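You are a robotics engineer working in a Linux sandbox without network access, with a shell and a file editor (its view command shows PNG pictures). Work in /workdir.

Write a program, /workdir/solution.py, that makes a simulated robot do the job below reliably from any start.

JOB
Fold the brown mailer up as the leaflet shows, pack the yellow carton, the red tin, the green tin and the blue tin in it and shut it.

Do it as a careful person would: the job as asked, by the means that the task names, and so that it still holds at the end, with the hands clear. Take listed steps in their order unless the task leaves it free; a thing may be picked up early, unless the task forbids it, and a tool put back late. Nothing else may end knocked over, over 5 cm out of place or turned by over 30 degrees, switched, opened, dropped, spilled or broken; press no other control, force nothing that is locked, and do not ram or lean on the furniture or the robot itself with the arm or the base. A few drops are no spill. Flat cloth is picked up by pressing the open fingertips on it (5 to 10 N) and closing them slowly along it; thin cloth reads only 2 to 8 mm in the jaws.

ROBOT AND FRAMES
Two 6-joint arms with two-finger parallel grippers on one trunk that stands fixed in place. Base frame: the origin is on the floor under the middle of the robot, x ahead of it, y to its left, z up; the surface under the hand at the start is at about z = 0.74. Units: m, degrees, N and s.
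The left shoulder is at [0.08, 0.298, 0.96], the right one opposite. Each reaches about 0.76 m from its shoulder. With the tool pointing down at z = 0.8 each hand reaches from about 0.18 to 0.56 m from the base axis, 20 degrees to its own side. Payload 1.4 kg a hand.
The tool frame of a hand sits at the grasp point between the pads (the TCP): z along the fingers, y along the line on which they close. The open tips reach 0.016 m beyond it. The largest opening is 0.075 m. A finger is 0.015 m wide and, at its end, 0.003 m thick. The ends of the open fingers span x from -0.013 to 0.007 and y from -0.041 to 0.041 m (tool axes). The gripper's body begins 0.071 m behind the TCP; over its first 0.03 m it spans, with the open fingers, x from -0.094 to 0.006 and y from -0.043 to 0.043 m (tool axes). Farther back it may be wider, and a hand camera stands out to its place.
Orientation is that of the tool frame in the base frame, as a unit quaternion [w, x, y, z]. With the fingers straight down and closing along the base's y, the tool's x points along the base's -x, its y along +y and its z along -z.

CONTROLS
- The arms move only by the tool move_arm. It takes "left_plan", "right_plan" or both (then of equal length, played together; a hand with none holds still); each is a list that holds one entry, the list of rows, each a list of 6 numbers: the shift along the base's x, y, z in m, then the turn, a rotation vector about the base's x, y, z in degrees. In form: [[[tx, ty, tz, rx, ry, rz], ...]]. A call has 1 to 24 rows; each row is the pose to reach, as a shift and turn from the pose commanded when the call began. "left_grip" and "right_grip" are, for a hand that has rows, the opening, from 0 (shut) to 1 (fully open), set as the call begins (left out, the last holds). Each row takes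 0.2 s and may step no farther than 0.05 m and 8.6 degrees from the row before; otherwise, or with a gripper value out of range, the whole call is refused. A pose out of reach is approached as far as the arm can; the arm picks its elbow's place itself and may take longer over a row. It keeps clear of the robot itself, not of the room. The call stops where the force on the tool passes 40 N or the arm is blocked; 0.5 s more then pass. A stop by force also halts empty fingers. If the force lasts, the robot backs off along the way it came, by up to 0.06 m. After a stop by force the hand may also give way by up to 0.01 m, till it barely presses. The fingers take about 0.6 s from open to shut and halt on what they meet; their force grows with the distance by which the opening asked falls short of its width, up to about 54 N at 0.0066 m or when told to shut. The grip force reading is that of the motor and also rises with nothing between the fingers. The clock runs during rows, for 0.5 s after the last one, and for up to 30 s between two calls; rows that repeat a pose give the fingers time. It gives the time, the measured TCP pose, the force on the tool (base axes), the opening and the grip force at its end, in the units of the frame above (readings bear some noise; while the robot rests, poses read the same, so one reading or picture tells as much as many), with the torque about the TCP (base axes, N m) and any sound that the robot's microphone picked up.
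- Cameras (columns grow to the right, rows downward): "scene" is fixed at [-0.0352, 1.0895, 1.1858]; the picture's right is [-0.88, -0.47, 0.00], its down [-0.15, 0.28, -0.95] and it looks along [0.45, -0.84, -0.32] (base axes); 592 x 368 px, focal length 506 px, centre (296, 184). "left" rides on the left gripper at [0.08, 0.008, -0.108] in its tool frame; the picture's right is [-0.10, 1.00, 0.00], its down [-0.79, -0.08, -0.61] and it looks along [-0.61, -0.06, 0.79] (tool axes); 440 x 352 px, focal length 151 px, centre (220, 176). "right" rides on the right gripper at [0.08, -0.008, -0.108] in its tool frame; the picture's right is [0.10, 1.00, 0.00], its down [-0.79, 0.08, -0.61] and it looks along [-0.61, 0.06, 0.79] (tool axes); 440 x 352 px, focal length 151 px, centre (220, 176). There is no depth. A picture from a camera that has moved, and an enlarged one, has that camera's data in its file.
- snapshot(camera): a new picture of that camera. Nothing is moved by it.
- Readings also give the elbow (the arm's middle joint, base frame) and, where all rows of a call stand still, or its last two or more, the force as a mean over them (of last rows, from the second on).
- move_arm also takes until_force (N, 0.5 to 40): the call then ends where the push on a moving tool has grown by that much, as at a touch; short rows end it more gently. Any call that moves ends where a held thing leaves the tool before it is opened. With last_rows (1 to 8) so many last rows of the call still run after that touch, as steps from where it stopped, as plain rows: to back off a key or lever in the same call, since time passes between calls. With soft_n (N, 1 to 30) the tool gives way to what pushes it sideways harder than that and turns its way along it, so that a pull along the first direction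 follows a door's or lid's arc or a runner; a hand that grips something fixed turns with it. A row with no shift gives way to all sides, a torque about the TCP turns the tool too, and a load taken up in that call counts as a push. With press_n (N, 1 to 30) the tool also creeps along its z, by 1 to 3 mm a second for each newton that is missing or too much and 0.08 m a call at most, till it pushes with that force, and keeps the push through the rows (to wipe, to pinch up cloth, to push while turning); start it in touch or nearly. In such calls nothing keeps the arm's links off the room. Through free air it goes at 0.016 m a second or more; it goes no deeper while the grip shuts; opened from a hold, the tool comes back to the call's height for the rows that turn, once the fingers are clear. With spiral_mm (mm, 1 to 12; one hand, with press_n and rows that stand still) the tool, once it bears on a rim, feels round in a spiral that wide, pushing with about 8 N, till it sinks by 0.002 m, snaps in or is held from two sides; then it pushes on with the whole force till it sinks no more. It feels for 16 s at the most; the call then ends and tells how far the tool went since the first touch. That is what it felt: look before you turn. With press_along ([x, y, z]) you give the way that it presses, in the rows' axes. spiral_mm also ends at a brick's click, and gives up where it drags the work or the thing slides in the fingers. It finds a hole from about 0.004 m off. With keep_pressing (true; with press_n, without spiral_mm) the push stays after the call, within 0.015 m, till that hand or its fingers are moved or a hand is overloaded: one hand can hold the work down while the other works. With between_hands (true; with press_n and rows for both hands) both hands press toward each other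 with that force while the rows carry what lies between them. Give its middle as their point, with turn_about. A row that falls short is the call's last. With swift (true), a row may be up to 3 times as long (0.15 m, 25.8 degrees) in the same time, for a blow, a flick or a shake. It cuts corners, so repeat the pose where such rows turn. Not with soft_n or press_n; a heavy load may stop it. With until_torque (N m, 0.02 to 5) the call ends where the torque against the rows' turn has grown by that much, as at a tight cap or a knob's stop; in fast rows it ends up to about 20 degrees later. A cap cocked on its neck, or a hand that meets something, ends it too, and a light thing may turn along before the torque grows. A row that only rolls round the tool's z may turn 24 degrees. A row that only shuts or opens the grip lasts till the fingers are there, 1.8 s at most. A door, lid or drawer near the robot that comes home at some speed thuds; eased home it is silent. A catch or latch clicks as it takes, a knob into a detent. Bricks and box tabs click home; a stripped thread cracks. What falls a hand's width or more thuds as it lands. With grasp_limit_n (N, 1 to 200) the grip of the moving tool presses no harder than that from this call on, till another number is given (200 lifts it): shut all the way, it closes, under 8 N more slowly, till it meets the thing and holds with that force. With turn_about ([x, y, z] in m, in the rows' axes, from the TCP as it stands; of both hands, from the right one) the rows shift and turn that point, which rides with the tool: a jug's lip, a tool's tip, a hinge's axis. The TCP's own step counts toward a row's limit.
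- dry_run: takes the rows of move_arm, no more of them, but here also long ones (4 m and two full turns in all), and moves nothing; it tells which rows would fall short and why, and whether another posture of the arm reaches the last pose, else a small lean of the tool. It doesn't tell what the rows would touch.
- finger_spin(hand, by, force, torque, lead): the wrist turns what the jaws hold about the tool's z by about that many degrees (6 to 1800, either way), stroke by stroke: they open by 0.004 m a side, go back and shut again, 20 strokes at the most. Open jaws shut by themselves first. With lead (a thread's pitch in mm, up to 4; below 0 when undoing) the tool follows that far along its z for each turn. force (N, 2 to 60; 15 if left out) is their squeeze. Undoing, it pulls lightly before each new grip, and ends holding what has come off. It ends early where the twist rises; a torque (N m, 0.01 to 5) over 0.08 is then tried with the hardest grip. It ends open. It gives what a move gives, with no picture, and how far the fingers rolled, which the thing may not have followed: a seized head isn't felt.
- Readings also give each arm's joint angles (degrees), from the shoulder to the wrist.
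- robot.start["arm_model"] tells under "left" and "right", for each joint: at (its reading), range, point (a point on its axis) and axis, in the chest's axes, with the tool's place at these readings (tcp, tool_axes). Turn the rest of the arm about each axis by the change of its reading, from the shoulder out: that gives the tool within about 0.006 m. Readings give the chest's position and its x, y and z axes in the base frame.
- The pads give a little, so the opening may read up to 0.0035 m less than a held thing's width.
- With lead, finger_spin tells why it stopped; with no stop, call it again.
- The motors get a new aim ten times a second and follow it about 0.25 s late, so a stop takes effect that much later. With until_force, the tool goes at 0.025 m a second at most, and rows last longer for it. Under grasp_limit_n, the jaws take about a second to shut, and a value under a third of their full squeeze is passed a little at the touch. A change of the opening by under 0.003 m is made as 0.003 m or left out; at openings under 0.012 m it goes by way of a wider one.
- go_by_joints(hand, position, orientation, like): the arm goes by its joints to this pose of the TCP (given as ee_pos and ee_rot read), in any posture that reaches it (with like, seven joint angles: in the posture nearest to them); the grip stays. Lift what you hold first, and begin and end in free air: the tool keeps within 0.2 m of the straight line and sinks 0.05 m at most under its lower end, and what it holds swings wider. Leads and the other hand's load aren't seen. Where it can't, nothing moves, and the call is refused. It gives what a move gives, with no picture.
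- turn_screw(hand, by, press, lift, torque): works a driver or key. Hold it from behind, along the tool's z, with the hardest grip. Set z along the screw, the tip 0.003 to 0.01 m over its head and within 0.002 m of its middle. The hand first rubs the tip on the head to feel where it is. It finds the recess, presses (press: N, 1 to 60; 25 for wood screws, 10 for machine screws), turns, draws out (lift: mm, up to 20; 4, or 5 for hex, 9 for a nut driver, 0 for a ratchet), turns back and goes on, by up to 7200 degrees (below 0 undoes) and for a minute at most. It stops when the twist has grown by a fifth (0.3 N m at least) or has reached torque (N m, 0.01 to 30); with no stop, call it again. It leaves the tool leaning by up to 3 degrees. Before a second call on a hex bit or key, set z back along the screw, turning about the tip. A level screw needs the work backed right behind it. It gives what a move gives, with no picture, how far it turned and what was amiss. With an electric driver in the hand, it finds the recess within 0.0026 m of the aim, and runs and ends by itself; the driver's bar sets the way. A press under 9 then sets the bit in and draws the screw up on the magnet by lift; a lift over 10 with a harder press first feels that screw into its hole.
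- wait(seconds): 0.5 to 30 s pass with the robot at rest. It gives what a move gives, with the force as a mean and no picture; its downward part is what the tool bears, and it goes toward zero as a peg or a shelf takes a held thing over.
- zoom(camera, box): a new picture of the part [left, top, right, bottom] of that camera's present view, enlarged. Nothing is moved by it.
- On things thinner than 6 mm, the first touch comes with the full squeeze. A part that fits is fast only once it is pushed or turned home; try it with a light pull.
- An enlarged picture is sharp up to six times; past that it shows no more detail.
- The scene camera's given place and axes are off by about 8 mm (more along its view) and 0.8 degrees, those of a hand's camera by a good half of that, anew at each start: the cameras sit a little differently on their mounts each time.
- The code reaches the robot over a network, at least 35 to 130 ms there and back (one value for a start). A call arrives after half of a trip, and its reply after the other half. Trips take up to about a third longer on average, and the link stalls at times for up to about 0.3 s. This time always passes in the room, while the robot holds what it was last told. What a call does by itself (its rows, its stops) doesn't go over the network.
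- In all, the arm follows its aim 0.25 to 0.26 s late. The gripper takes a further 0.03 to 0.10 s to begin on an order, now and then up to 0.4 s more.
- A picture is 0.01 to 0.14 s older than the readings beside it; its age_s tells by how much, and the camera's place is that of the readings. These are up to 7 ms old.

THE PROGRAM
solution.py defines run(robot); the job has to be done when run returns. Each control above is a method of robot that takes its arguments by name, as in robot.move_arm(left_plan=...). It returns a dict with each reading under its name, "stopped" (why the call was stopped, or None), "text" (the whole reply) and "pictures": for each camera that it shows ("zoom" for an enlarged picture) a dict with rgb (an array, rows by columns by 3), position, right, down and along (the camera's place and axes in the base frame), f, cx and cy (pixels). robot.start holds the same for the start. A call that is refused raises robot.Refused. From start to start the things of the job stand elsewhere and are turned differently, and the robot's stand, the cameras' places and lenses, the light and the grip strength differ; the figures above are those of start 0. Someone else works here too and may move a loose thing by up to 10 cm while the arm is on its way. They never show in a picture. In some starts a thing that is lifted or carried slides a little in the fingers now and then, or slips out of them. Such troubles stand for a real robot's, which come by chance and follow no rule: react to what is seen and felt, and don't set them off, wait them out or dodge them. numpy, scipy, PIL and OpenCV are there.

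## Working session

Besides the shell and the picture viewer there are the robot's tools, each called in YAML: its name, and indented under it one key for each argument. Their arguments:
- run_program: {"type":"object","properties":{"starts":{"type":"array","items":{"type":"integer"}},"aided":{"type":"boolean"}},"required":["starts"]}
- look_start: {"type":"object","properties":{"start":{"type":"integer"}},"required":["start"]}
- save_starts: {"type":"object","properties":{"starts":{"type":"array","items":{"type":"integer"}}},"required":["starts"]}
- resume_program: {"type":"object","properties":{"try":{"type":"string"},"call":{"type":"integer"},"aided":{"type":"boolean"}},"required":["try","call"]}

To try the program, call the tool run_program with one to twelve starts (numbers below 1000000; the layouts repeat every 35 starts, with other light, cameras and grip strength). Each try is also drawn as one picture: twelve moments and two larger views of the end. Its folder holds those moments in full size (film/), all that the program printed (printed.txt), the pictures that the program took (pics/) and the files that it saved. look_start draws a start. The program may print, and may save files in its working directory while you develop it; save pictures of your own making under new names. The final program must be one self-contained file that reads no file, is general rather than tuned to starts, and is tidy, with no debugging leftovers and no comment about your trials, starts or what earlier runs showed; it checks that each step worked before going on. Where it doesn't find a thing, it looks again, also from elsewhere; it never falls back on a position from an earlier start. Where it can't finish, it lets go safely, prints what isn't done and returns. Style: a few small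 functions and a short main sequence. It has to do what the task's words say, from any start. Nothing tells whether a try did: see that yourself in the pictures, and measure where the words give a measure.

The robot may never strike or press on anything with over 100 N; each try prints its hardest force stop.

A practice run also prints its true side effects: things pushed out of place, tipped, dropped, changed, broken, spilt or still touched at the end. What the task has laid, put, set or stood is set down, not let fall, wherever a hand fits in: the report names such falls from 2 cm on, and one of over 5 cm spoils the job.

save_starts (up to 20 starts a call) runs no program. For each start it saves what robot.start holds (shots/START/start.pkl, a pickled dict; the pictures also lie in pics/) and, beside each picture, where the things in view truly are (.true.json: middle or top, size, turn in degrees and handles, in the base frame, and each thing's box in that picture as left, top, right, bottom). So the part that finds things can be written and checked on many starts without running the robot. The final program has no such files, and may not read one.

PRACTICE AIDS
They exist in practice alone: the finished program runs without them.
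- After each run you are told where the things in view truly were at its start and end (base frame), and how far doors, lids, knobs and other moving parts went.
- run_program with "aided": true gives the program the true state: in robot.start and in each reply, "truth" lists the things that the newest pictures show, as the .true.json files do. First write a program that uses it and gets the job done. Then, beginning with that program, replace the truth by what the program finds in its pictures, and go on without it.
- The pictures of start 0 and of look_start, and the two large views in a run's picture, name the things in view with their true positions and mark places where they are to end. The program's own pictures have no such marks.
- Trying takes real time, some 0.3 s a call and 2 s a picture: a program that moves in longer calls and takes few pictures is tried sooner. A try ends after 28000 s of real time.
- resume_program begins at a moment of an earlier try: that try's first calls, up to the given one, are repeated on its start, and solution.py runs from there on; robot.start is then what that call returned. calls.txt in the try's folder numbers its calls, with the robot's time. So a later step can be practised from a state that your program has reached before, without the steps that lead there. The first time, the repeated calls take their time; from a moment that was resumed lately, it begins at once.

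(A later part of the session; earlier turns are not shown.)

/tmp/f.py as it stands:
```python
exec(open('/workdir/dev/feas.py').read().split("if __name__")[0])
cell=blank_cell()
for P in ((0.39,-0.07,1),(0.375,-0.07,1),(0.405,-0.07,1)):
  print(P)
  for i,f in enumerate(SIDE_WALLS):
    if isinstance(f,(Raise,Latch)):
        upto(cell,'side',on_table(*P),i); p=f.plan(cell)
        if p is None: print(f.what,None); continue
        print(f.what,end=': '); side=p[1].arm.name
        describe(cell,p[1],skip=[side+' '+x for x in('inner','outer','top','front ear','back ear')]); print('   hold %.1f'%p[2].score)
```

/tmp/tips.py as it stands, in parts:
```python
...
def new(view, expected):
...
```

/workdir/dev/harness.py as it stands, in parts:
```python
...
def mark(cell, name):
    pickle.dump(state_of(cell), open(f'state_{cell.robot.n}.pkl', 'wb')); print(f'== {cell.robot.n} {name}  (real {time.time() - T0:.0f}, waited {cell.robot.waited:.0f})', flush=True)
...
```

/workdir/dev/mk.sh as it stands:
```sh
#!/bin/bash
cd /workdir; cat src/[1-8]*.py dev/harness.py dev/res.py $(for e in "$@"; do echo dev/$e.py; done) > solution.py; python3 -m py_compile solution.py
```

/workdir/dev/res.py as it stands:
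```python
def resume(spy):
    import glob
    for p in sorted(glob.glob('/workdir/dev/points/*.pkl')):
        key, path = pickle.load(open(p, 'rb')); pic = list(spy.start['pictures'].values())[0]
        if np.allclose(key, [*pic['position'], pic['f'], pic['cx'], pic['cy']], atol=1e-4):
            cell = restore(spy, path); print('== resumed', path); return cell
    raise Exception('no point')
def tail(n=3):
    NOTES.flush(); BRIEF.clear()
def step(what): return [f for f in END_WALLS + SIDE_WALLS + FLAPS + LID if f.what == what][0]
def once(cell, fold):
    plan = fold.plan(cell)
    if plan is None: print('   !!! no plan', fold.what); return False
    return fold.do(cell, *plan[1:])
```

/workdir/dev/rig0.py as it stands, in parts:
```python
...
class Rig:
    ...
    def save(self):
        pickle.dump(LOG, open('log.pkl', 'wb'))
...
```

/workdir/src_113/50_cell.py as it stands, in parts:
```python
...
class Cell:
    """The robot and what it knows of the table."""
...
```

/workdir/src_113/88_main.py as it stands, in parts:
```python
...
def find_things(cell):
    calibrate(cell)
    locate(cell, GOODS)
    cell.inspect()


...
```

```bash
cd /workdir && cat src/70_strokes.py
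```

```text
# ---------------------------------------------------------------- planning strokes

def touch(R, point, normal, tip=TIP):
    """Tool poses that lay the fingertips on a surface at this point; the normal points to the fingers' side."""
    return pose(point + (np.abs(normal @ R) @ TIP_HALF)[..., None] * normal - R @ tip, R)


def choices(*families):
    """Every mix of some families of values, with its cost; a family maps values to costs."""
    for mix in itertools.product(*[family.items() for family in families]):
        yield *[value for value, _ in mix], sum(cost for _, cost in mix)


def near(best, step, count, cost):
    """A family of values round the best one, which cost more with each step."""
    return {best + i * step: abs(i) * cost for i in range(-count, count + 1)}


class Stroke:
    """A way of one tool, with the shape that the mailer has at each of its poses."""

    def __init__(self, arm, tools, shapes, gaps, score):
        self.arm, self.tools, self.shapes, self.gaps, self.score = arm, tools, shapes, gaps, score
        self.place = shapes[0].place

    def balls(self):
        balls = [coarse(self.arm.balls(q, gap)) for q, gap in zip(self.arm.joints_for(self.tools), self.gaps)]
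        return [np.concatenate(part) for part in zip(*balls)]

    def follow(self, mailer):
        """Go along with a small shift of the mailer."""
        if not within(self.place, mailer.place, 0.01, 4):
            raise Failed('the mailer keeps moving')
        self.tools, self.place = mailer.place @ inv(self.place) @ self.tools, mailer.place


def rank(cell, arm, ways, shapes, gap=0, touched=(), ignored=(), beside=None, count=1, depth=0.03):
    """The best of these ways (pairs of cost and poses): within reach, with room all round, and cheap.

    The last `depth` of the fingers may meet the touched panels. beside holds balls to keep clear of.
    """
    if not ways:
        return []
    cost, tools = (np.array(column) for column in zip(*ways))
    joints, gap = arm.joints_for(tools), np.broadcast_to(gap, len(shapes))
    reach = joint_room(joints).min(1) - np.maximum(np.abs(np.diff(joints, axis=1)).max((1, 2), initial=0) - 90, 0)
    cost = cost + np.maximum(15 - reach, 0) * 0.5 + cell.random.uniform(0, cell.variety, len(cost))
    order, strokes = [i for i in np.argsort(cost, kind='stable') if reach[i] > 3], []
    others = [name for name in PANELS if name not in touched and name not in ignored]
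    for first in range(0, len(order), 40):
        keep = np.array(order[first:first + 40])
        if len(strokes) >= count and strokes[count - 1].score > 12 - cost[keep[0]]:
            break
        room = np.full(len(keep), 0.012)
        for step in np.argsort(np.arange(len(shapes)) % 3, kind='stable'):
            centres, radii = balls = arm.balls(joints[keep, step], gap[step])
            back = np.r_[np.tile(TIP[2] - FINGER[:, 2], 2), np.ones(len(radii) - 2 * len(FINGER))]
            gaps = [cell.fixed_gaps(balls), (centres[..., 2] - TABLE - radii)[:, back > 0.03].min(1) * 2,
                    (shapes[step].clearance(centres[:, back > depth], touched) - radii[back > depth]).min(1),
                    (shapes[step].clearance(centres, others) - radii).min(1)]
            if beside is not None:
                gaps.append((ball_gaps(coarse(balls), beside) - 0.014) / 2)
            room = np.min([room] + gaps, 0)
            keep, room = keep[room > 0], room[room > 0]
            if not len(keep):
                break
        strokes += [Stroke(arm, tools[i], shapes, gap, left * 1000 - cost[i]) for i, left in zip(keep, room)]
        strokes.sort(key=lambda stroke: -stroke.score)
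    return strokes[:count]


def chain(cell, arm, steps, shapes, **rules):
    """The best ways that take one of the poses of each step (pairs of cost and pose), with little change and room between them."""
    chains, totals, last = [[]], np.zeros(1), None
    for ways, shape in zip(steps, shapes):
        options = rank(cell, arm, [(cost, [tool]) for cost, tool in ways], [shape], count=len(ways), **rules)
        if not options:
            return []
        joints, scores = arm.joints_for(np.array([option.tools[0] for option in options])), [option.score for option in options]
        changes = np.zeros((len(joints), 1, 6)) if last is None else last - joints[:, None]
        table = totals + np.array(scores)[:, None] - np.abs(changes).max(-1) / 5 - 1000 * (np.abs(changes).max(-1) > 28)
        rows, best = np.arange(len(table))[:, None], np.argsort(-table, 1)[:, :3]
        centres, radii = arm.balls(joints[:, None] + changes[rows, best] / 2, 0)
        table = table[rows, best] - 1000 * (shape.clearance(centres[:, :, radii > 0.012]) < radii[radii > 0.012]).any(-1)
        chains = [chains[i] + [option] for i, option in zip(best[rows[:, 0], table.argmax(1)], options)]
        totals, last = table.max(1), joints
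    return [Stroke(arm, np.array([step.tools[0] for step in chains[i]]), shapes, chains[i][0].gaps.repeat(len(shapes)),
                   min(step.score for step in chains[i])) for i in np.argsort(-totals)[:3] if totals[i] > -500]


def flat_panels(shapes):
    return [name for name in PANELS if all(shape.frames[name][2, 2] > 0.995 for shape in shapes)]


def side_turn(arm, lean, pitch):
    """The hand leaning to its own side of the mailer, and pitched toward the robot, with the jaws across the side wall."""
    return rot(Y, -pitch) @ leaning(lean, arm.side * 90, 90 - 90 * arm.side)


def side_choices():
    return choices(near(0, 0.0125, 2, 1.5), {0: 0, 7: 1, 14: 2, 21: 3.5, 28: 5})


# ---------------------------------------------------------------- holding and sliding the mailer

def approach(cell, stroke, way=None):
    """Come to just short of a stroke's first pose, along the fingers or this way, and see that the mailer is still there."""
    arm, way = stroke.arm, -stroke.tools[0][:3, 2] if way is None else way
    stops = moved(stroke.tools[0], np.array([[0.012], [0.02], [0.03]]) * way)
    joints = arm.joints_for(stops)
    free = (joint_room(joints) > 0) & (cell.fixed_gaps(arm.balls(joints)) > 0)
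    cell.travel(arm, stops[free[1:].sum()], stroke.gaps[0])
    if not cell.other(arm).push.any() and not cell.look():
        raise Failed('the mailer is not where it was')
    stroke.follow(cell.mailer)
    cell.follow(arm, [moved(stroke.tools[0], 0.008 * way)], rest=1)
    cell.settle(arm)


def press_down(cell, arm, tool, force):
    """From just above, press the fingertips down at this pose. Returns how much higher they rest."""
    arm.push = -2 * Z
    cell.follow(arm, [moved(tool, -0.001 * Z)], pace=0.004, rest=1)
    arm.push = -7 * Z
    cell.follow(arm, [tool], rest=1)
    higher = arm.tip[2] - apply(tool, TIP)[2]
    for share in (0.6, 1):
        arm.push = -max(share * force, 7) * Z
        cell.follow(arm, [moved(tool, higher * Z)], rest=1)
    return higher


def let_go(cell, arm, way, gap=None):
    """Stop pushing, open to this gap, and draw the hand away."""
    arm.slacken()
    if gap is not None:
        cell.follow(arm, [arm.aim], grip=gap, rest=3, grasp_limit_n=200)
    cell.follow(arm, [arm.aim, moved(arm.aim, way)], pace=0.015)


def withdraw(cell, arm):
    let_go(cell, arm, -0.05 * arm.tool[:3, 2], min(arm.gap + 0.02, FULL_GAP) if arm.gap > 0.001 else None)


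class Press:
    """A hold with the open fingertips on the flat card, at some mix of these places; the first ones are the best."""

    def __init__(self, us, vs):
        self.spots = {(u, v): 100 * (abs(u - us[0]) + abs(v - vs[0])) for u in us for v in vs}

    def ways(self, cell, arm, shapes, beside):
        turns, flat = list(choices(near(0, 15, 12, 0), near(0, 12, 3, 1.5))), flat_panels(shapes)
        R, costs = np.array([rot(Z, spin) @ rot(Y, pitch) @ DOWN for spin, pitch, _ in turns]), np.array([cost for *_, cost in turns])
        place, back, holds = shapes[0].place, pose(-np.r_[np.zeros(len(shapes)), 0.04, 0.08][:, None] * Z), []
        for gap in (FULL_GAP, 0.045):
            ways = []
            for (u, v), extra in self.spots.items():
                tips = [u, v, 0] + np.array([1, -1])[:, None, None] * R[:, :, 1] * (gap / 2 + 0.002)
                borne = np.any([(PANELS[name].beyond(tips) < -0.005).all(0) for name in flat], 0) & cell.borne(apply(place, tips)).all(0)
                ways += [(cost + extra + 70 * (FULL_GAP - gap), place @ tool @ back)
                         for cost, tool in zip(costs[borne], touch(R[borne], np.array([u, v, CARD]), Z))]
            holds += rank(cell, arm, ways, shapes + shapes[:1] * 2, gap, flat, beside=beside, depth=0.02)
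        return holds

    def take(self, cell, hold):
        approach(cell, hold, Z)
        press_down(cell, hold.arm, hold.tools[0], 23)

    def leave(self, cell, arm):
        let_go(cell, arm, -0.08 * arm.tool[:3, 2])


class Pinch:
    """A hold with a finished side wall, or else the front wall, between the jaws."""

    def ways(self, cell, arm, shapes, beside=None):
        grips = [(cost, side_turn(arm, 0, pitch), (along, arm.side * 0.0998, 0.014)) for along, pitch, cost in side_choices()]
        grips += [(cost + 5, rot(X, -arm.side * tilt) @ rot(Z, spin) @ DOWN, (-0.0645, arm.side * along, 0.028 + abs(tilt) / 5000))
                  for along, tilt, spin, cost in choices(near(0.035, 0.015, 2, 0.5), near(10, 10, 4, 0.5), {90: 0, -90: 0})]
        shapes = shapes[:1] + shapes + shapes[-1:]
        places = np.array([shape.frames['back'] for shape in shapes]) @ inv(Mailer(np.eye(4), {'back': 90}).frames['back'])
        places = moved(places, np.r_[0.061, [0] * (len(shapes) - 2), 0.061][:, None] * Z)
        return rank(cell, arm, [(cost, places @ touch(R, np.array(point), Z)) for cost, R, point in grips], shapes, 0.026,
                    ignored=[arm.name + ' back ear'], beside=beside)

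    def take(self, cell, hold):
        approach(cell, hold, Z)
        arm, astride = hold.arm, hold.tools[1:2]
        cell.follow(arm, astride, rest=1)
        cell.settle(arm)
        cell.follow(arm, astride, grip=0, rest=4, grasp_limit_n=50)
        arm.push = -12 * Z
        cell.follow(arm, hold.tools[2:3], pace=0.003, rest=1)
        cell.mailer = cell.mailer.folded({'back': 90})
        cell.look()

    def leave(self, cell, arm):
        let_go(cell, arm, 0.075 * Z, 0.03)


class EarPress:
    """A hold with an open fingertip on top of each ear of a side: closing them draws both end walls upright."""

    def ways(self, cell, arm, shapes, beside=None):
        mailer, ears = shapes[0], [f'{arm.name} {end} ear' for end in ('front', 'back')]
        tops = apply(inv(mailer.place), [mailer.point(name, sign * 0.029, 0.034) for name, sign in zip(ears, (-1, 1))])
        spot, rises = [tops[:, 0].mean() / 2, tops[:, 1].mean(), tops[:, 2].max()], np.r_[np.zeros(len(shapes)), 0.04][:, None] * Z
        ways = [(cost, moved(mailer.place @ touch(rot(Z, spin) @ rot(Y, pitch) @ rot(X, roll) @ DOWN, np.array(spot), Z), rises))
                for spin, pitch, roll, cost in choices({90: 0, -90: 0}, near(0, 7, 3, 1.5), near(0, 3, 1, 3))]
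        return rank(cell, arm, ways, shapes + shapes[:1], FULL_GAP, ears, beside=beside, depth=0.02)

    def take(self, cell, hold):
        approach(cell, hold, Z)
        arm = hold.arm
        press_down(cell, arm, hold.tools[0], 12)
        for gap, force in ((0.058, 16), (0.042, 20)):
            arm.push = -force * Z
            cell.follow(arm, [moved(arm.aim, -0.002 * Z)], grip=gap, rest=5, grasp_limit_n=8)

    def leave(self, cell, arm):
        let_go(cell, arm, 0.04 * Z)
        cell.follow(arm, [arm.aim], grip=FULL_GAP, grasp_limit_n=200)


def drag_ways(cell, shapes):
    """A way for each hand to draw the blank through these shapes with its fingertips on a side panel."""
    strokes = []
    for arm in cell.arms.values():
        ways = [(cost, [shape.place @ touch(leaning(lean, toward, spin), np.array([u, v * arm.side, CARD]), Z) for shape in shapes])
                for u, v, lean, toward, spin, cost in choices(near(0, 0.04, 1, 2), near(0.135, 0.06, 1, 2), {0: 0, 15: 3},
                                                              near(0, 90, 2, 0), near(0, 30, 5, 0))]
        ways = [(cost, tools) for cost, tools in ways if cell.borne(np.array(tools)[:, :3, 3]).all()]
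        strokes += rank(cell, arm, ways, shapes, touched=flat_panels(shapes), beside=strokes[0].balls() if strokes else None, depth=0.02)
    return strokes * (len(strokes) == 2)


def drag(cell, strokes):
    cell.park(strokes[1].arm)
    for stroke in strokes:
        cell.travel(stroke.arm, moved(stroke.tools[0], 0.03 * Z), 0)
    for stroke in strokes:
        approach(cell, stroke, Z)
        stroke.tools = moved(stroke.tools, press_down(cell, stroke.arm, stroke.tools[0], 9) * Z)
    for stroke in strokes:
        way = unit(apply(stroke.tools[-1], TIP) - apply(stroke.tools[-3], TIP))
        stroke.arm.push, stroke.tools[-1] = -9 * Z + 3 * way, moved(stroke.tools[-1], 0.004 * way)
    for steps in ([1, 2], [3, 4], [5, 6], [6]):
        cell.follow_both({stroke.arm: stroke.tools[steps] for stroke in strokes})
        for stroke in strokes:
            cell.make_up(stroke.arm, [1, 1, 0, 1, 1, 1])
    for arm in cell.arms.values():
        arm.slacken()
    cell.follow_both({arm: [arm.aim, moved(arm.aim, 0.05 * Z)] for arm in cell.arms.values()}, pace=0.015)


def pull_ways(cell, shapes):
    """The best way for a hand to draw the box through these shapes by a wall."""
    return sorted([way for arm in cell.arms.values() for way in Pinch().ways(cell, arm, shapes[:1] + shapes)], key=lambda way: way.score)[-1:]


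def pull(cell, strokes):
    hold, = strokes
    cell.park(cell.other(hold.arm))
    Pinch().take(cell, hold)
    hold.arm.push = -3 * Z
    cell.follow(hold.arm, hold.tools[3:-1], rest=1)
    Pinch().leave(cell, hold.arm)
```

```bash
cd /workdir && for f in e1 e2 e3 e4 e5 point; do echo "--- $f"; cat dev/$f.py; done; ls dev/points; grep -h -A3 "crimp" runs/112_start*/notes.txt | grep -v "^--" | cut -c1-150 | head -60
```

```text
--- e1
@wrap(None, 'attempt')
def _(old, cell, fold, place, plan):
    n = cell.robot.n; ok = old(cell, fold, place, plan)
    if not ok: print('   !!! attempt failed', fold.what, n, cell.robot.n, bool(plan), xyyaw(place), xyyaw(cell.mailer.place))
    return ok
def experiment(spy):
    cell = Cell(spy)
    find_things(cell); fold_walls(cell)
--- e2
def take_over(spy):
    cell = restore(spy, '/workdir/runs/103_start28/state_786.pkl')
    r = spy.wait(seconds=0.5)
    for a in cell.arms.values():
        a.read(r); a.command = a.reading; a.slacken()
        print(a.name, 'gap', a.gap * 1000, 'F', a.force, 'grip', r[a.name + '_gripper_force'])
    peek(cell, 'at resume', width=0.3)
    t = true_place(spy.truth); cell.mailer = cell.mailer.at(on_table(t[0] / 1000 + ERR[0], t[1] / 1000 + ERR[1], t[2] + ERR[2]))
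    for h in SIDE:
        cell.view(cell.arms[h]); print(h, fmt(true_angles(spy.truth)), 'tip', apply(inv(cell.mailer.place), cell.arms[h].tip) * 1000, 'z', cell.arms[h].tool[:3, 2] * 100, 'x', cell.arms[h].tool[:3, 0] * 100)
    return cell
def free_hands(cell):
    L, R = cell.arms['left'], cell.arms['right']
    let_go(cell, L, 0.08 * Z, 0.03); peek(cell, 'left off')
    let_go(cell, R, -0.08 * R.tool[:3, 2]); peek(cell, 'right off')
    for a in (L, R):
        cell.follow(a, [moved(a.aim, 0.05 * Z)])
        x, y, z, w = Rotation.from_matrix(a.reading[:3, :3]).as_quat(); goal = moved(a.reading, 0.01 * Z)
        a.read(cell.robot.go_by_joints(hand=a.name, position=goal[:3, 3].tolist(), orientation=[w, x, y, z])); a.command = goal; a.slacken()
    cell.mailer = cell.mailer.folded(side_angles('left', 52, 44, 65))
    cell.inspect({n: (20, 110) for n in side_angles('left', 0, 0, 0)})
def experiment(spy):
    cell = take_over(spy)
    free_hands(cell)
    once(cell, step('roll over the left side'))
ERR = (-0.0038, -0.006, -0.7)
--- e3
def squeeze_side(cell, stroke):
    arm, tool = stroke.arm, stroke.tools[-1]
    foot = apply(tool, TIP + arm.side * stroke.gaps[-1] / 2 * Y)
    for lean in (0, 9, -2, 8, -2, 7, -2, 6):
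        if arm.gap > 0.0115:
            R = tool[:3, :3] @ rot(X, arm.side * lean)
            cell.follow(arm, [pose(foot - R @ (TIP + arm.side * (arm.gap / 2 - 0.002) * Y), R)], pace=0.004, grip=0, rest=3, grasp_limit_n=28)
    cell.follow(arm, [tool], grip=0, rest=5, grasp_limit_n=40)
    along = apply(inv(stroke.place) @ tool, TIP)[0]
    for L, N in ((0.022, 40), (0.014, 40), (0.035, 30)):
        if cell.clicks >= 2: break
        high = moved(tool, (TABLE + 0.067 - L - apply(tool, TIP)[2]) * Z)
        cell.follow(arm, [arm.aim], grip=0.014, rest=3, grasp_limit_n=200)
        cell.follow(arm, [high], rest=1)
        cell.follow(arm, [high], grip=0, rest=6, grasp_limit_n=N)
        for a in (7, 14, 21, 28, 10, 0):
            R = rot(stroke.place[:3, 0], arm.side * a) @ tool[:3, :3]
            g = (0.0084 + L * sind(a)) / cosd(a)
            out = np.sign(R[:, 1] @ stroke.place[:3, 1] * arm.side) * Y
            corner = apply(high, TIP + 0.0042 * out - L / tool[2, 2] * -Z)
            arm.push = -6 * Z
            cell.follow(arm, [pose(corner - R @ (TIP + g / 2 * out + L / tool[2, 2] * Z), R)], pace=0.004, rest=2)
            print('      rock', L, a, arm.force, apply(inv(cell.mailer.place), arm.tip) * 1000, arm.tool[:3, 2] * 100)
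        arm.push = np.zeros(3)
    return True
def experiment(spy):
    cell = take_over(spy)
    free_hands(cell)
    once(cell, step('roll over the left side'))
--- e4
def squeeze_side(cell, stroke):
    arm, tool = stroke.arm, stroke.tools[-1]
    foot = apply(tool, TIP + arm.side * stroke.gaps[-1] / 2 * Y)
    for lean in (0, 9, -2, 8, -2, 7, -2, 6):
        if arm.gap > 0.0115:
            R = tool[:3, :3] @ rot(X, arm.side * lean)
            cell.follow(arm, [pose(foot - R @ (TIP + arm.side * (arm.gap / 2 - 0.002) * Y), R)], pace=0.004, grip=0, rest=3, grasp_limit_n=28)
    cell.follow(arm, [tool], grip=0, rest=5, grasp_limit_n=40)
    out = arm.side * stroke.place[:3, 1]
    for rise, N, D in ((0.008, 8, 8), (0.008, 14, 14), (0.008, 20, 22), (0.03, 14, 16), (0.03, 20, 24)):
        if cell.clicks >= 2: break
        arm.push = np.zeros(3)
        high = moved(tool, rise * Z)
        cell.follow(arm, [arm.aim], grip=0.013, rest=3, grasp_limit_n=200)
        cell.follow(arm, [high], rest=1)
        arm.push = N * out
        wide = moved(high, 0.006 * out)
        cell.follow(arm, [wide], pace=0.002, grip=0.0204, rest=3)
        for share in (0.5, 1, 1.3):
            arm.push = N * out - share * D * Z
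            cell.follow(arm, [moved(wide, -0.002 * share * Z)], pace=0.002, rest=2)
            print('      wipe', rise, N, share * D, arm.force, apply(inv(cell.mailer.place), arm.tip) * 1000, cell.clicks)
    arm.push = np.zeros(3)
    cell.follow(arm, [arm.aim], rest=1)
    return True
def experiment(spy):
    cell = take_over(spy)
    free_hands(cell)
    once(cell, step('roll over the left side'))
--- e5
def prop_ways(cell, arm, side, beside):
    """Ways to set the shut fingertips on the floor at the foot of a rolled side."""
    mailer, ways = cell.mailer, []
    for along, lean, toward, spin, cost in choices(near(0, 0.018, 2, 0.5), near(45, 7, 2, 1), near(0, 15, 3, 1), near(0, 30, 6, 0)):
        R = leaning(lean, arm.side * 90 + toward, spin)
        tool = mailer.place @ touch(R, np.array([along, SIDE[side] * (0.095 - np.abs(R[1]) @ TIP_HALF), CARD]), Z)
        ways.append((cost, [tool, moved(tool, -0.03 * tool[:3, 2])]))
    return rank(cell, arm, ways, [mailer] * 2, touched=['base', side + ' inner'], beside=beside, depth=0.02,
                ignored=[f'{side} {part}' for part in ('outer', 'top', 'front ear', 'back ear')])


def prop_side(cell, stroke):
    """Set the other hand's fingertips against a squeezed side's foot, so that it cannot spring back when the jaws open."""
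    arm, other, stage = stroke.arm, cell.other(stroke.arm), copy.copy(cell)
    high, out, stage.mailer = moved(stroke.tools[-1], 0.025 * Z), cell.mailer.way('base', arm.side * Y), stroke.shapes[-1].at(stroke.place)
    for prop in prop_ways(stage, other, arm.name, coarse(arm.balls(arm.joints_for(high)))):
        print('   prop', prop.score, apply(inv(stroke.place) @ prop.tools[0], TIP) * 1000, prop.tools[0][:3, 2] * 100, prop.tools[0][:3, 0] * 100)
        arm.push = np.zeros(3)
        cell.follow(arm, [arm.aim], grip=0.013, rest=3)
        cell.follow(arm, [high], rest=1)
        cell.follow(arm, [high], grip=0, rest=4, grasp_limit_n=28)
        arm.push, prop.tools = -5 * Z, moved(prop.tools, -0.006 * out)
        cell.follow(arm, [high], rest=1)
        withdraw(cell, other)
        approach(stage, prop)
        other.push = -2 * Z
        cell.follow(other, [prop.tools[0]], pace=0.004, rest=1)
        for outward, down in ((6, 2), (11, 4), (11, 12), (8, 18)):
            other.push = outward * out - down * Z
            cell.follow(other, [moved(prop.tools[0], 0.009 * out)], pace=0.003, rest=2)
        print('   propped', apply(inv(stroke.place), other.tip) * 1000, other.force)


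def roll_side(cell, stroke):
    """Roll the side over and squeeze it, and then press on its ridge to send the tabs home."""
    approach(cell, stroke)
    arm, steps = stroke.arm, list(zip(stroke.tools, stroke.gaps))
    for tool, gap in steps[1:-1]:
        cell.shove(arm, [tool], 0.4, grip=gap, grasp_limit_n=15)
    if not squeeze_side(cell, stroke):
        for tool, gap in steps[-2:1:-1]:
            cell.follow(arm, [tool], grip=gap, grasp_limit_n=200)
        raise Failed('the side does not lie flat')
    if cell.variety and cell.clicks < 2:
        prop_side(cell, stroke)
    let_go(cell, arm, 0.08 * Z, 0.03)
    along = apply(inv(stroke.place) @ stroke.tools[-1], TIP)[0]
    for across in (0.098, 0.095):
        ridge = touch(stroke.tools[-1][:3, :3], apply(stroke.place, [along, arm.side * across, 0.068]), Z)
        cell.follow(arm, [moved(ridge, 0.015 * Z)], grip=0, rest=4)
        cell.follow(arm, [moved(ridge, 0.004 * Z)], rest=1)
        cell.settle(arm)
        press_down(cell, arm, ridge, 24)
        peek(cell, 'pressed')
        let_go(cell, arm, (offset(arm.tool, ridge)[2] + 0.018) * Z)
PEEK_FOLLOW = ('squeeze_side', 'prop_side')
def experiment(spy):
    cell = take_over(spy)
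    free_hands(cell)
    cell.variety = 3; step('roll over the left side').play = roll_side
    once(cell, step('roll over the left side'))
--- point
import pickle,sys,os,glob
for f in glob.glob('/workdir/dev/points/*'): os.remove(f)
for a in sys.argv[1:]:
    run,n=a.split(':'); n=int(n); pic=[e for e in pickle.load(open(f'/workdir/runs/{run}/log.pkl','rb')) if e['n']==n][0]['pic']
    assert os.path.exists(f'/workdir/runs/{run}/state_{n}.pkl')
    pickle.dump(([*pic['position'],pic['f'],pic['cx'],pic['cy']],f'/workdir/runs/{run}/state_{n}.pkl'),open(f'/workdir/dev/points/{run}_{n}.pkl','wb'))
096_start19_1088.pkl
096_start19_1355.pkl
== 1109 crimp the tuck left 10  (real 1733, waited 1085)
   [1114] approach<squeeze_flap [371.6 -75.7  -1.4] err [-2.4 -2.7 -0.4] n513 s0.011 LI=90(86)
   [1135] inspect<do [353.7 -74.    2.4] err [-3.3  0.   0.4] n1007 s0.003 lid=0(2) tuck=88(86) LW=-0(0) LI=90(86) RW=-2(-2)
== 1135 fold the left wing left 8/4  (real 1764, waited 1113)
== 1150 crimp the tuck left 10  (real 1754, waited 1099)
   [1155] approach<squeeze_flap [366.5 -70.2  -0.9] err [-1.5  7.8  1.1] n505 s0.003 LI=90(86)
   [1178] inspect<do [358.7 -70.3   0.9] err [-1.3  6.7  0.9] n1023 s0.005 lid=1(1) tuck=83(83) LW=-1(0) LI=90(86) RW=-0(-1)
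== 1178 fold the left wing left 7/3  (real 1781, waited 1125)
== 1021 crimp the tuck left 10  (real 1646, waited 1064)
   [1026] approach<squeeze_flap [373.2 -70.9  -1.4] err [ 9.2 -3.9 -0.4] n506 s0.003 LW=4(0)
   [1050] inspect<do [367.4 -72.5   1.7] err [ 9.4 -5.5 -0.3] n1029 s0.004 lid=3 tuck=85(84) LW=-0(0) RW=2(2) RI=90(86)
== 1050 fold the left wing left 6/3  (real 1679, waited 1094)
== 999 crimp the tuck left 10  (real 1551, waited 1017)
   [1004] approach<squeeze_flap [369.1 -75.7   0.2] err [ 9.1 -6.7  0.2] n513 s0.005 
   [1025] inspect<do [368.  -73.5   1.1] err [10.  -4.5  0.1] n888 s0.004 lid=4(2) tuck=79(80) LW=-1(0) RW=-3(-2)
== 1025 fold the left wing left 7/3  (real 1579, waited 1042)
== 1162 crimp the tuck left 10  (real 1754, waited 1131)
   [1167] approach<squeeze_flap [372.3 -69.1  -0.8] err [5.3 7.9 1.2] n538 s0.003 LI=90(86)
   [1191] inspect<do [363.  -69.3   2.2] err [5.  6.7 1.2] n1017 s0.004 lid=1(2) tuck=87(84) LW=1(0) RW=-3(-2) RI=90(86)
== 1191 fold the left wing left 7/3  (real 1784, waited 1159)
== 1157 crimp the tuck left 10  (real 1723, waited 1070)
   [1162] approach<squeeze_flap [373.9 -73.2  -1.7] err [-2.1 -3.2 -0.7] n694 s0.006 
   [1183] inspect<do [365.8 -71.    2. ] err [-2.2 -2.  -1. ] n1118 s0.004 lid=2(1) tuck=80(81) LW=0(0) RW=-3(-2)
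== 1183 fold the left wing left 8/3  (real 1750, waited 1095)
== 1084 crimp the tuck left 10  (real 1947, waited 1056)
   [1089] approach<squeeze_flap [371.3 -67.9  -0.3] err [2.3 4.1 0.7] n590 s0.004 LI=90(86)
   [1113] inspect<do [377.8 -72.8  -1. ] err [2.8 2.2 1. ] n981 s0.005 lid=7 tuck=77(76) LW=0(0) LI=90(86) RW=-2(-2)
== 1113 fold the left wing left 4/3  (real 1974, waited 1082)
== 1147 crimp the tuck left 10  (real 1802, waited 1124)
   [1152] approach<squeeze_flap [369.4 -69.    0.5] err [-8.6 -8.  -0.5] n481 s0.004 LI=90(86)
   [1174] inspect<do [359.4 -67.6   4. ] err [-8.6 -8.6 -1. ] n887 s0.004 lid=-0 tuck=84(84) LW=-1(0) RW=1(-0) RI=90(86)
== 1174 fold the left wing left 10/3  (real 1832, waited 1151)
== 1130 crimp the tuck left 10  (real 2001, waited 1055)
   [1135] approach<squeeze_flap [375.5 -72.9  -1.8] err [ 5.5 -6.9 -1.8] n248 s0.012 LI=90(86) RW=-10(-2)
   [1159] inspect<do [359.5 -71.5   0.8] err [ 6.5 -4.5 -0.2] n824 s0.005 lid=-0(0) tuck=87(85) LW=-0(0) LI=90(86) RW=-2(-2)
== 1159 fold the left wing left 8/4  (real 2030, waited 1081)
== 1391 crimp the tuck left 11  (real 2158, waited 1339)
   [1397] approach<squeeze_flap [363.6 -72.4   0.3] err [-13.4 -12.4  -2.7] n482 s0.004 tuck=64(60)
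   [1421] inspect<do [375.3 -74.1  -1. ] err [-13.7 -13.1  -3. ] n911 s0.003 lid=10 tuck=75(73) LW=-1(0) RW=-2(-2)
== 1421 fold the left wing left 5/2  (real 2193, waited 1371)
== 1050 crimp the tuck left 10  (real 1836, waited 1092)
   [1055] approach<squeeze_flap [370.3 -74.5  -2.2] err [-1.7 -6.5 -1.2] n661 s0.006 
   [1078] inspect<do [372.1 -75.5  -2.7] err [-1.9 -7.5 -0.7] n1097 s0.007 lid=3(3) tuck=80(81) LW=-0(0) RW=-2(-2)
== 1078 bring [360. -70.   0.]  (real 1868, waited 1120)
== 1128 crimp the tuck left 10  (real 1709, waited 1066)
   [1133] approach<squeeze_flap [364.3 -75.3  -1.7] err [ -2.7 -11.3  -1.7] n615 s0.004 LI=90(86)
   [1154] inspect<do [356.5 -72.1   0.6] err [-3.5 -9.1 -1.4] n966 s0.004 lid=3(2) tuck=83(83) LW=-0(0) LI=90(86) RW=-3(-2)
== 1154 fold the left wing left 7/4  (real 1738, waited 1090)
```

```bash
cd /workdir && sed -n '1090,1140p' runs/113_start32/calls.txt | tr '\n' ';'; python3 - <<'E'
from PIL import Image
fs=['1166_left','1192_left','1193_right','1198_right','1226_right','1253_left']
W=Image.new('RGB',(3*600,2*480))
for i,f in enumerate(fs): W.paste(Image.open(f'/workdir/runs/113_start32/pics/{f}.png').convert('RGB').resize((600,480),Image.LANCZOS),(i%3*600,i//3*480))
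W.save('/tmp/a.png')
E
```

```text
1090 1898.3 s move_arm;1091 1900.2 s move_arm;1092 1901.6 s move_arm;1093 1903.2 s move_arm;1094 1904.6 s move_arm;1095 1906.3 s move_arm;1096 1910.7 s move_arm;1097 1913.4 s move_arm;1098 1913.5 s snapshot;1099 1913.5 s snapshot;1100 1913.6 s zoom;1101 1916.7 s move_arm;1102 1922.0 s move_arm;1103 1922.1 s snapshot;1104 1922.2 s snapshot;1105 1922.2 s zoom;1106 1923.9 s move_arm;1107 1924.9 s move_arm;1108 1925.9 s move_arm;1109 1926.8 s move_arm;1110 1928.6 s move_arm;1111 1931.4 s move_arm;1112 1932.8 s move_arm;1113 1934.2 s move_arm;1114 1935.4 s move_arm;1115 1937.5 s move_arm;1116 1938.7 s move_arm;1117 1939.6 s move_arm;1118 1948.2 s wait;1119 1949.2 s move_arm;1120 1950.2 s move_arm;1121 1951.2 s move_arm;1122 1952.1 s move_arm;1123 1954.1 s move_arm;1124 1955.4 s move_arm;1125 1956.8 s move_arm;1126 1959.7 s move_arm;1127 1963.4 s move_arm;1128 1963.4 s snapshot;1129 1963.5 s snapshot;1130 1963.6 s zoom;1131 1968.8 s move_arm;1132 1972.8 s move_arm;1133 1972.8 s snapshot;1134 1972.9 s snapshot;1135 1973.0 s zoom;1136 1974.7 s move_arm;1137 1975.6 s move_arm;1138 1977.4 s move_arm;1139 1978.4 s move_arm;1140 1979.7 s move_arm;
```

View /tmp/a.png

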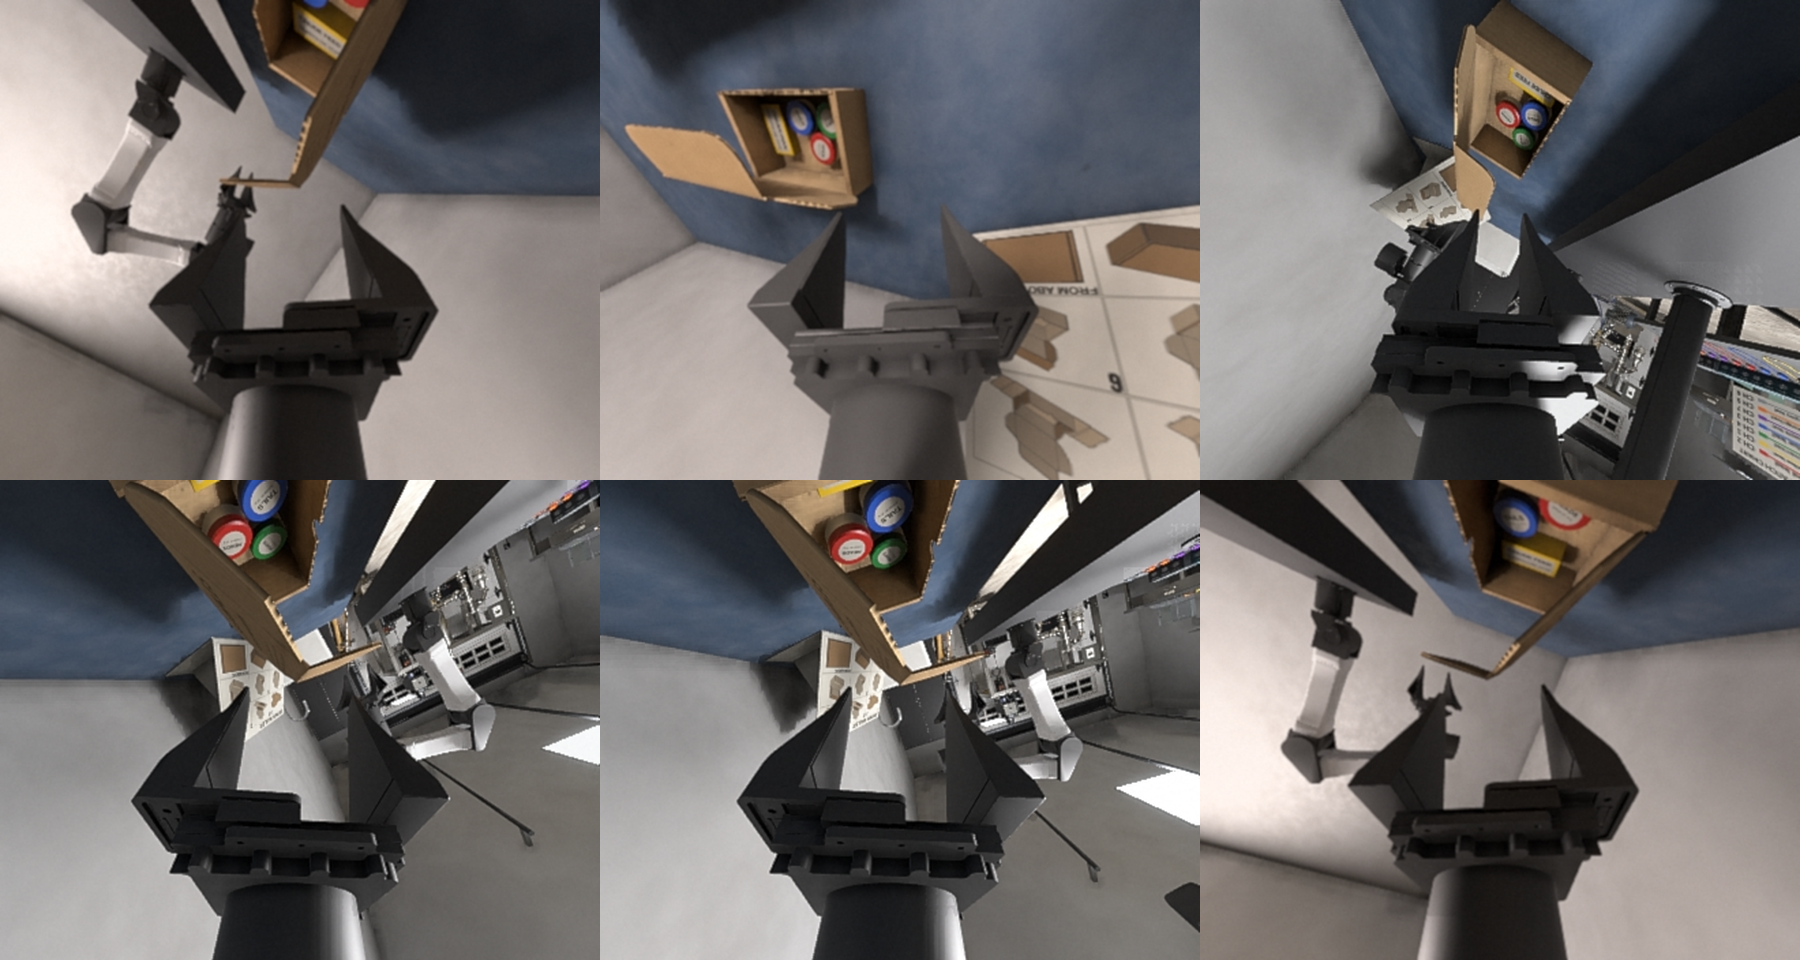

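```bash
cd /workdir && grep -H "thud\|slip\|slid\|left the" runs/*/notes.txt | cut -c1-220 | tail -30; cat > dev/e6.py <<'E'
def experiment(spy):
    cell = Cell(spy)
    find_things(cell); mark(cell, 'found')
E
sh dev/mk.sh e6
```

```text
runs/077_start11/notes.txt:   STOP 868 stopped in row 2 (left hand): the held thing left the tool; the commanded pose is now the measured one shove<roll_side<do
runs/077_start13/notes.txt:   STOP 861 stopped in row 2 (left hand): the held thing left the tool; the commanded pose is now the measured one shove<roll_side<do
runs/077_start13/notes.txt:   STOP 918 stopped in row 2 (left hand): the held thing left the tool; the commanded pose is now the measured one shove<roll_side<do
runs/077_start15/notes.txt:   STOP 1130 stopped in row 2 (left hand): the held thing left the tool; the commanded pose is now the measured one shove<roll_side<do
runs/077_start16/notes.txt:   STOP 1014 stopped in row 6 (left hand): the held thing left the tool; the commanded pose is now the measured one travel<look_at<inspect
runs/077_start2/notes.txt:   STOP 1247 stopped in row 2 (left hand): the held thing left the tool; the commanded pose is now the measured one shove<roll_side<do
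runs/077_start3/notes.txt:   STOP 1025 stopped in row 2 (left hand): the held thing left the tool; the commanded pose is now the measured one shove<roll_side<do
runs/077_start8/notes.txt:   STOP 233 stopped in row 5 (right hand): the held thing left the tool; the commanded pose is now the measured one pry_up<do<attempt
runs/077_start8/notes.txt:   STOP 892 stopped in row 6 (left hand): the held thing left the tool; the commanded pose is now the measured one roll_side<do<do
runs/077_start8/notes.txt:   STOP 1146 stopped in row 2 (left hand): the held thing left the tool; the commanded pose is now the measured one shove<roll_side<do
runs/084_start3/notes.txt:   STOP 930 stopped in row 2 (right hand): the held thing left the tool; the commanded pose is now the measured one shove<roll_side<do
runs/084_start5/notes.txt:   STOP 827 stopped in row 2 (left hand): the held thing left the tool; the commanded pose is now the measured one squeeze_side<roll_side<do
runs/085_start14/notes.txt:   STOP 929 stopped in row 2 (left hand): the held thing left the tool; the commanded pose is now the measured one shove<roll_side<do
runs/085_start17/notes.txt:   STOP 741 stopped in row 3 (left hand): the held thing left the tool; the commanded pose is now the measured one squeeze_side<roll_side<do
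runs/090_start16/notes.txt:   STOP 1153 stopped in row 2 (left hand): the held thing left the tool; the commanded pose is now the measured one shove<squeeze_flap<do
runs/091_start18/notes.txt:   STOP 843 stopped in row 2 (right hand): the held thing left the tool; the commanded pose is now the measured one shove<roll_side<do
runs/091_start38/notes.txt:   STOP 1093 stopped in row 3 (left hand): the held thing left the tool; the commanded pose is now the measured one shove<squeeze_flap<do
runs/096_start41/notes.txt:   STOP 806 stopped in row 3 (left hand): the held thing left the tool; the commanded pose is now the measured one squeeze_side<roll_side<do
runs/096_start71/notes.txt:   STOP 724 stopped in row 3 (left hand): the held thing left the tool; the commanded pose is now the measured one squeeze_side<roll_side<do
runs/101_start44/notes.txt:   STOP 962 stopped in row 2 (right hand): the held thing left the tool; the commanded pose is now the measured one shove<roll_side<do
runs/101_start44/notes.txt:   STOP 1057 stopped in row 6 (left hand): the held thing left the tool; the commanded pose is now the measured one take_item<move_item<pack
runs/101_start45/notes.txt:   STOP 757 stopped in row 4 (left hand): the held thing left the tool; the commanded pose is now the measured one squeeze_side<roll_side<do
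runs/101_start45/notes.txt:   STOP 916 stopped in row 2 (right hand): the held thing left the tool; the commanded pose is now the measured one shove<roll_side<do
runs/101_start46/notes.txt:   STOP 716 stopped in row 3 (left hand): the held thing left the tool; the commanded pose is now the measured one squeeze_side<roll_side<do
runs/101_start48/notes.txt:   STOP 474 stopped in row 3 (left hand): the held thing left the tool; the commanded pose is now the measured one pry_up<do<attempt
runs/101_start50/notes.txt:   STOP 856 stopped in row 2 (right hand): the held thing left the tool; the commanded pose is now the measured one shove<roll_side<do
runs/103_start26/notes.txt:   STOP 876 stopped in row 3 (left hand): the held thing left the tool; the commanded pose is now the measured one squeeze_side<roll_side<do
runs/105_start28/notes.txt:   STOP 902 stopped in row 2 (left hand): the held thing left the tool; the commanded pose is now the measured one shove<roll_side<do
runs/105_start28/notes.txt:   STOP 912 stopped in row 5 (left hand): the held thing left the tool; the commanded pose is now the measured one squeeze_side<roll_side<do
runs/112_start108/notes.txt:   STOP 805 stopped in row 2 (right hand): the held thing left the tool; the commanded pose is now the measured one shove<roll_side<do
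```

run_program:
  starts: [32,33]
  aided: true

```text
start 32: the program ran to its end; ended at 128 s after 73 calls; force stops 0; side effects: none; picture: runs/114_start32/film.png
truly, at the start (base frame, m): brown mailer middle [0.353, 0.008, 0.741], turned -88.0 degrees; yellow carton middle [0.554, -0.187, 0.751], turned 23.0 degrees; brown mailer inside top [0.357, 0.008, 0.743], turned -88.0 degrees; red tin middle [0.293, 0.411, 0.75], turned 39.0 degrees; green tin middle [0.258, 0.314, 0.75], turned 8.0 degrees; blue tin middle [0.315, -0.323, 0.75], turned 1.0 degrees; brown mailer left inner wall middle [0.346, 0.215, 0.741], turned to 0.0 degrees (shut 90.0, open 0.0); brown mailer right outer wall middle [0.357, -0.128, 0.741], turned to 0.0 degrees (shut 90.0, open 0.0); brown mailer right front ear middle [0.262, -0.124, 0.741], turned to -0.0 degrees (shut 90.0, open 0.0); brown mailer left wall top middle [0.347, 0.179, 0.741], turned to 0.0 degrees (shut 90.0, open 0.0); brown mailer right wall top middle [0.359, -0.164, 0.741], turned to 0.0 degrees (shut 90.0, open 0.0); brown mailer left outer wall middle [0.348, 0.144, 0.741], turned to 0.0 degrees (shut 90.0, open 0.0); brown mailer right inner wall middle [0.36, -0.199, 0.741], turned to 0.0 degrees (shut 90.0, open 0.0); brown mailer left back ear middle [0.444, 0.139, 0.741], turned to 0.0 degrees (shut 90.0, open 0.0); brown mailer front wall middle [0.257, 0.005, 0.741], turned to 0.0 degrees (shut 90.0, open 0.0); brown mailer right back ear middle [0.452, -0.118, 0.741], turned to 0.0 degrees (shut 90.0, open 0.0)
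truly, at the end (base frame, m): brown mailer middle [0.353, 0.008, 0.741], turned -88.0 degrees; yellow carton middle [0.554, -0.187, 0.751], turned 23.0 degrees; brown mailer inside top [0.357, 0.008, 0.743], turned -88.0 degrees; red tin middle [0.293, 0.411, 0.75], turned 39.0 degrees; green tin middle [0.258, 0.314, 0.75], turned 8.0 degrees; blue tin middle [0.315, -0.323, 0.75], turned 1.0 degrees; brown mailer left wall top middle [0.347, 0.179, 0.741], turned to 0.0 degrees (shut 90.0, open 0.0); brown mailer left outer wall middle [0.348, 0.144, 0.741], turned to 0.0 degrees (shut 90.0, open 0.0); brown mailer left inner wall middle [0.346, 0.215, 0.741], turned to 0.0 degrees (shut 90.0, open 0.0); brown mailer right wall top middle [0.359, -0.164, 0.741], turned to 0.0 degrees (shut 90.0, open 0.0); brown mailer right inner wall middle [0.36, -0.199, 0.741], turned to 0.0 degrees (shut 90.0, open 0.0); brown mailer right outer wall middle [0.357, -0.128, 0.741], turned to 0.0 degrees (shut 90.0, open 0.0); brown mailer left front ear middle [0.254, 0.133, 0.741], turned to -0.0 degrees (shut 90.0, open 0.0); brown mailer right front ear middle [0.262, -0.124, 0.741], turned to -0.0 degrees (shut 90.0, open 0.0); brown mailer left back ear middle [0.444, 0.139, 0.741], turned to 0.0 degrees (shut 90.0, open 0.0); brown mailer right back ear middle [0.452, -0.118, 0.741], turned to 0.0 degrees (shut 90.0, open 0.0)
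truly, parts that move: brown mailer left inner wall turns from 90 (shut) to 0 (open) degrees: 0 at the start, 0 to 0 on the way, 0 at the end; brown mailer right outer wall turns from 90 (shut) to 0 (open) degrees: 0 at the start, 0 to 0 on the way, 0 at the end; brown mailer right front ear turns from 90 (shut) to 0 (open) degrees: -0 at the start, -0 to -0 on the way, -0 at the end; brown mailer left wall top turns from 90 (shut) to 0 (open) degrees: 0 at the start, 0 to 0 on the way, 0 at the end; brown mailer right wall top turns from 90 (shut) to 0 (open) degrees: 0 at the start, 0 to 0 on the way, 0 at the end; brown mailer left outer wall turns from 90 (shut) to 0 (open) degrees: 0 at the start, 0 to 0 on the way, 0 at the end; brown mailer right inner wall turns from 90 (shut) to 0 (open) degrees: 0 at the start, 0 to 0 on the way, 0 at the end; brown mailer left back ear turns from 90 (shut) to 0 (open) degrees: 0 at the start, 0 to 0 on the way, 0 at the end
end 73 real 64 cpu 19

start 33: the program ran to its end; ended at 127 s after 68 calls; force stops 0; side effects: none; picture: runs/114_start33/film.png
truly, at the start (base frame, m): brown mailer middle [0.384, 0.073, 0.741], turned -87.0 degrees; yellow carton middle [0.326, -0.258, 0.751], turned -120.0 degrees; brown mailer inside top [0.388, 0.074, 0.743], turned -87.0 degrees; red tin middle [0.308, 0.429, 0.75], turned 118.0 degrees; green tin middle [0.241, 0.318, 0.75], turned -169.0 degrees; blue tin middle [0.328, -0.376, 0.75], turned 123.0 degrees; brown mailer left front ear middle [0.281, 0.196, 0.741], turned to -0.0 degrees (shut 90.0, open 0.0); brown mailer left wall top middle [0.374, 0.245, 0.741], turned to 0.0 degrees (shut 90.0, open 0.0); brown mailer left outer wall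 middle [0.376, 0.209, 0.741], turned to 0.0 degrees (shut 90.0, open 0.0); brown mailer left inner wall middle [0.372, 0.28, 0.741], turned to 0.0 degrees (shut 90.0, open 0.0); brown mailer right front ear middle [0.296, -0.061, 0.741], turned to 0.0 degrees (shut 90.0, open 0.0); brown mailer left back ear middle [0.471, 0.207, 0.741], turned to 0.0 degrees (shut 90.0, open 0.0); brown mailer right outer wall middle [0.392, -0.062, 0.742], turned to 0.0 degrees (shut 90.0, open 0.0); brown mailer front wall middle [0.288, 0.068, 0.741], turned to 0.0 degrees (shut 90.0, open 0.0); brown mailer right wall top middle [0.394, -0.098, 0.742], turned to 0.0 degrees (shut 90.0, open 0.0); brown mailer right inner wall middle [0.396, -0.133, 0.742], turned to 0.0 degrees (shut 90.0, open 0.0)
truly, at the end (base frame, m): brown mailer middle [0.384, 0.073, 0.741], turned -87.0 degrees; yellow carton middle [0.326, -0.258, 0.751], turned -120.0 degrees; brown mailer inside top [0.388, 0.074, 0.743], turned -87.0 degrees; red tin middle [0.308, 0.429, 0.75], turned 118.0 degrees; green tin middle [0.241, 0.318, 0.75], turned -169.0 degrees; blue tin middle [0.328, -0.376, 0.75], turned 123.0 degrees; brown mailer left wall top middle [0.374, 0.245, 0.741], turned to 0.0 degrees (shut 90.0, open 0.0); brown mailer left outer wall middle [0.376, 0.209, 0.741], turned to 0.0 degrees (shut 90.0, open 0.0); brown mailer left inner wall middle [0.372, 0.28, 0.741], turned to 0.0 degrees (shut 90.0, open 0.0); brown mailer right front ear middle [0.296, -0.061, 0.741], turned to 0.0 degrees (shut 90.0, open 0.0); brown mailer left front ear middle [0.281, 0.196, 0.741], turned to -0.0 degrees (shut 90.0, open 0.0); brown mailer left back ear middle [0.471, 0.207, 0.741], turned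 to 0.0 degrees (shut 90.0, open 0.0); brown mailer right outer wall middle [0.392, -0.062, 0.742], turned to 0.0 degrees (shut 90.0, open 0.0); brown mailer right wall top middle [0.394, -0.098, 0.742], turned to 0.0 degrees (shut 90.0, open 0.0); brown mailer right inner wall middle [0.396, -0.133, 0.742], turned to 0.0 degrees (shut 90.0, open 0.0); brown mailer front wall middle [0.288, 0.068, 0.741], turned to 0.0 degrees (shut 90.0, open 0.0)
truly, parts that move: brown mailer left front ear turns from 90 (shut) to 0 (open) degrees: -0 at the start, -0 to -0 on the way, -0 at the end; brown mailer left wall top turns from 90 (shut) to 0 (open) degrees: 0 at the start, 0 to 0 on the way, 0 at the end; brown mailer left outer wall turns from 90 (shut) to 0 (open) degrees: 0 at the start, 0 to 0 on the way, 0 at the end; brown mailer left inner wall turns from 90 (shut) to 0 (open) degrees: 0 at the start, 0 to 0 on the way, 0 at the end; brown mailer right front ear turns from 90 (shut) to 0 (open) degrees: 0 at the start, 0 to 0 on the way, 0 at the end; brown mailer left back ear turns from 90 (shut) to 0 (open) degrees: 0 at the start, 0 to 0 on the way, 0 at the end; brown mailer right outer wall turns from 90 (shut) to 0 (open) degrees: 0 at the start, 0 to 0 on the way, 0 at the end; brown mailer front wall turns from 90 (shut) to 0 (open) degrees: 0 at the start, 0 to 0 on the way, 0 at the end
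end 68 real 62 cpu 18
```

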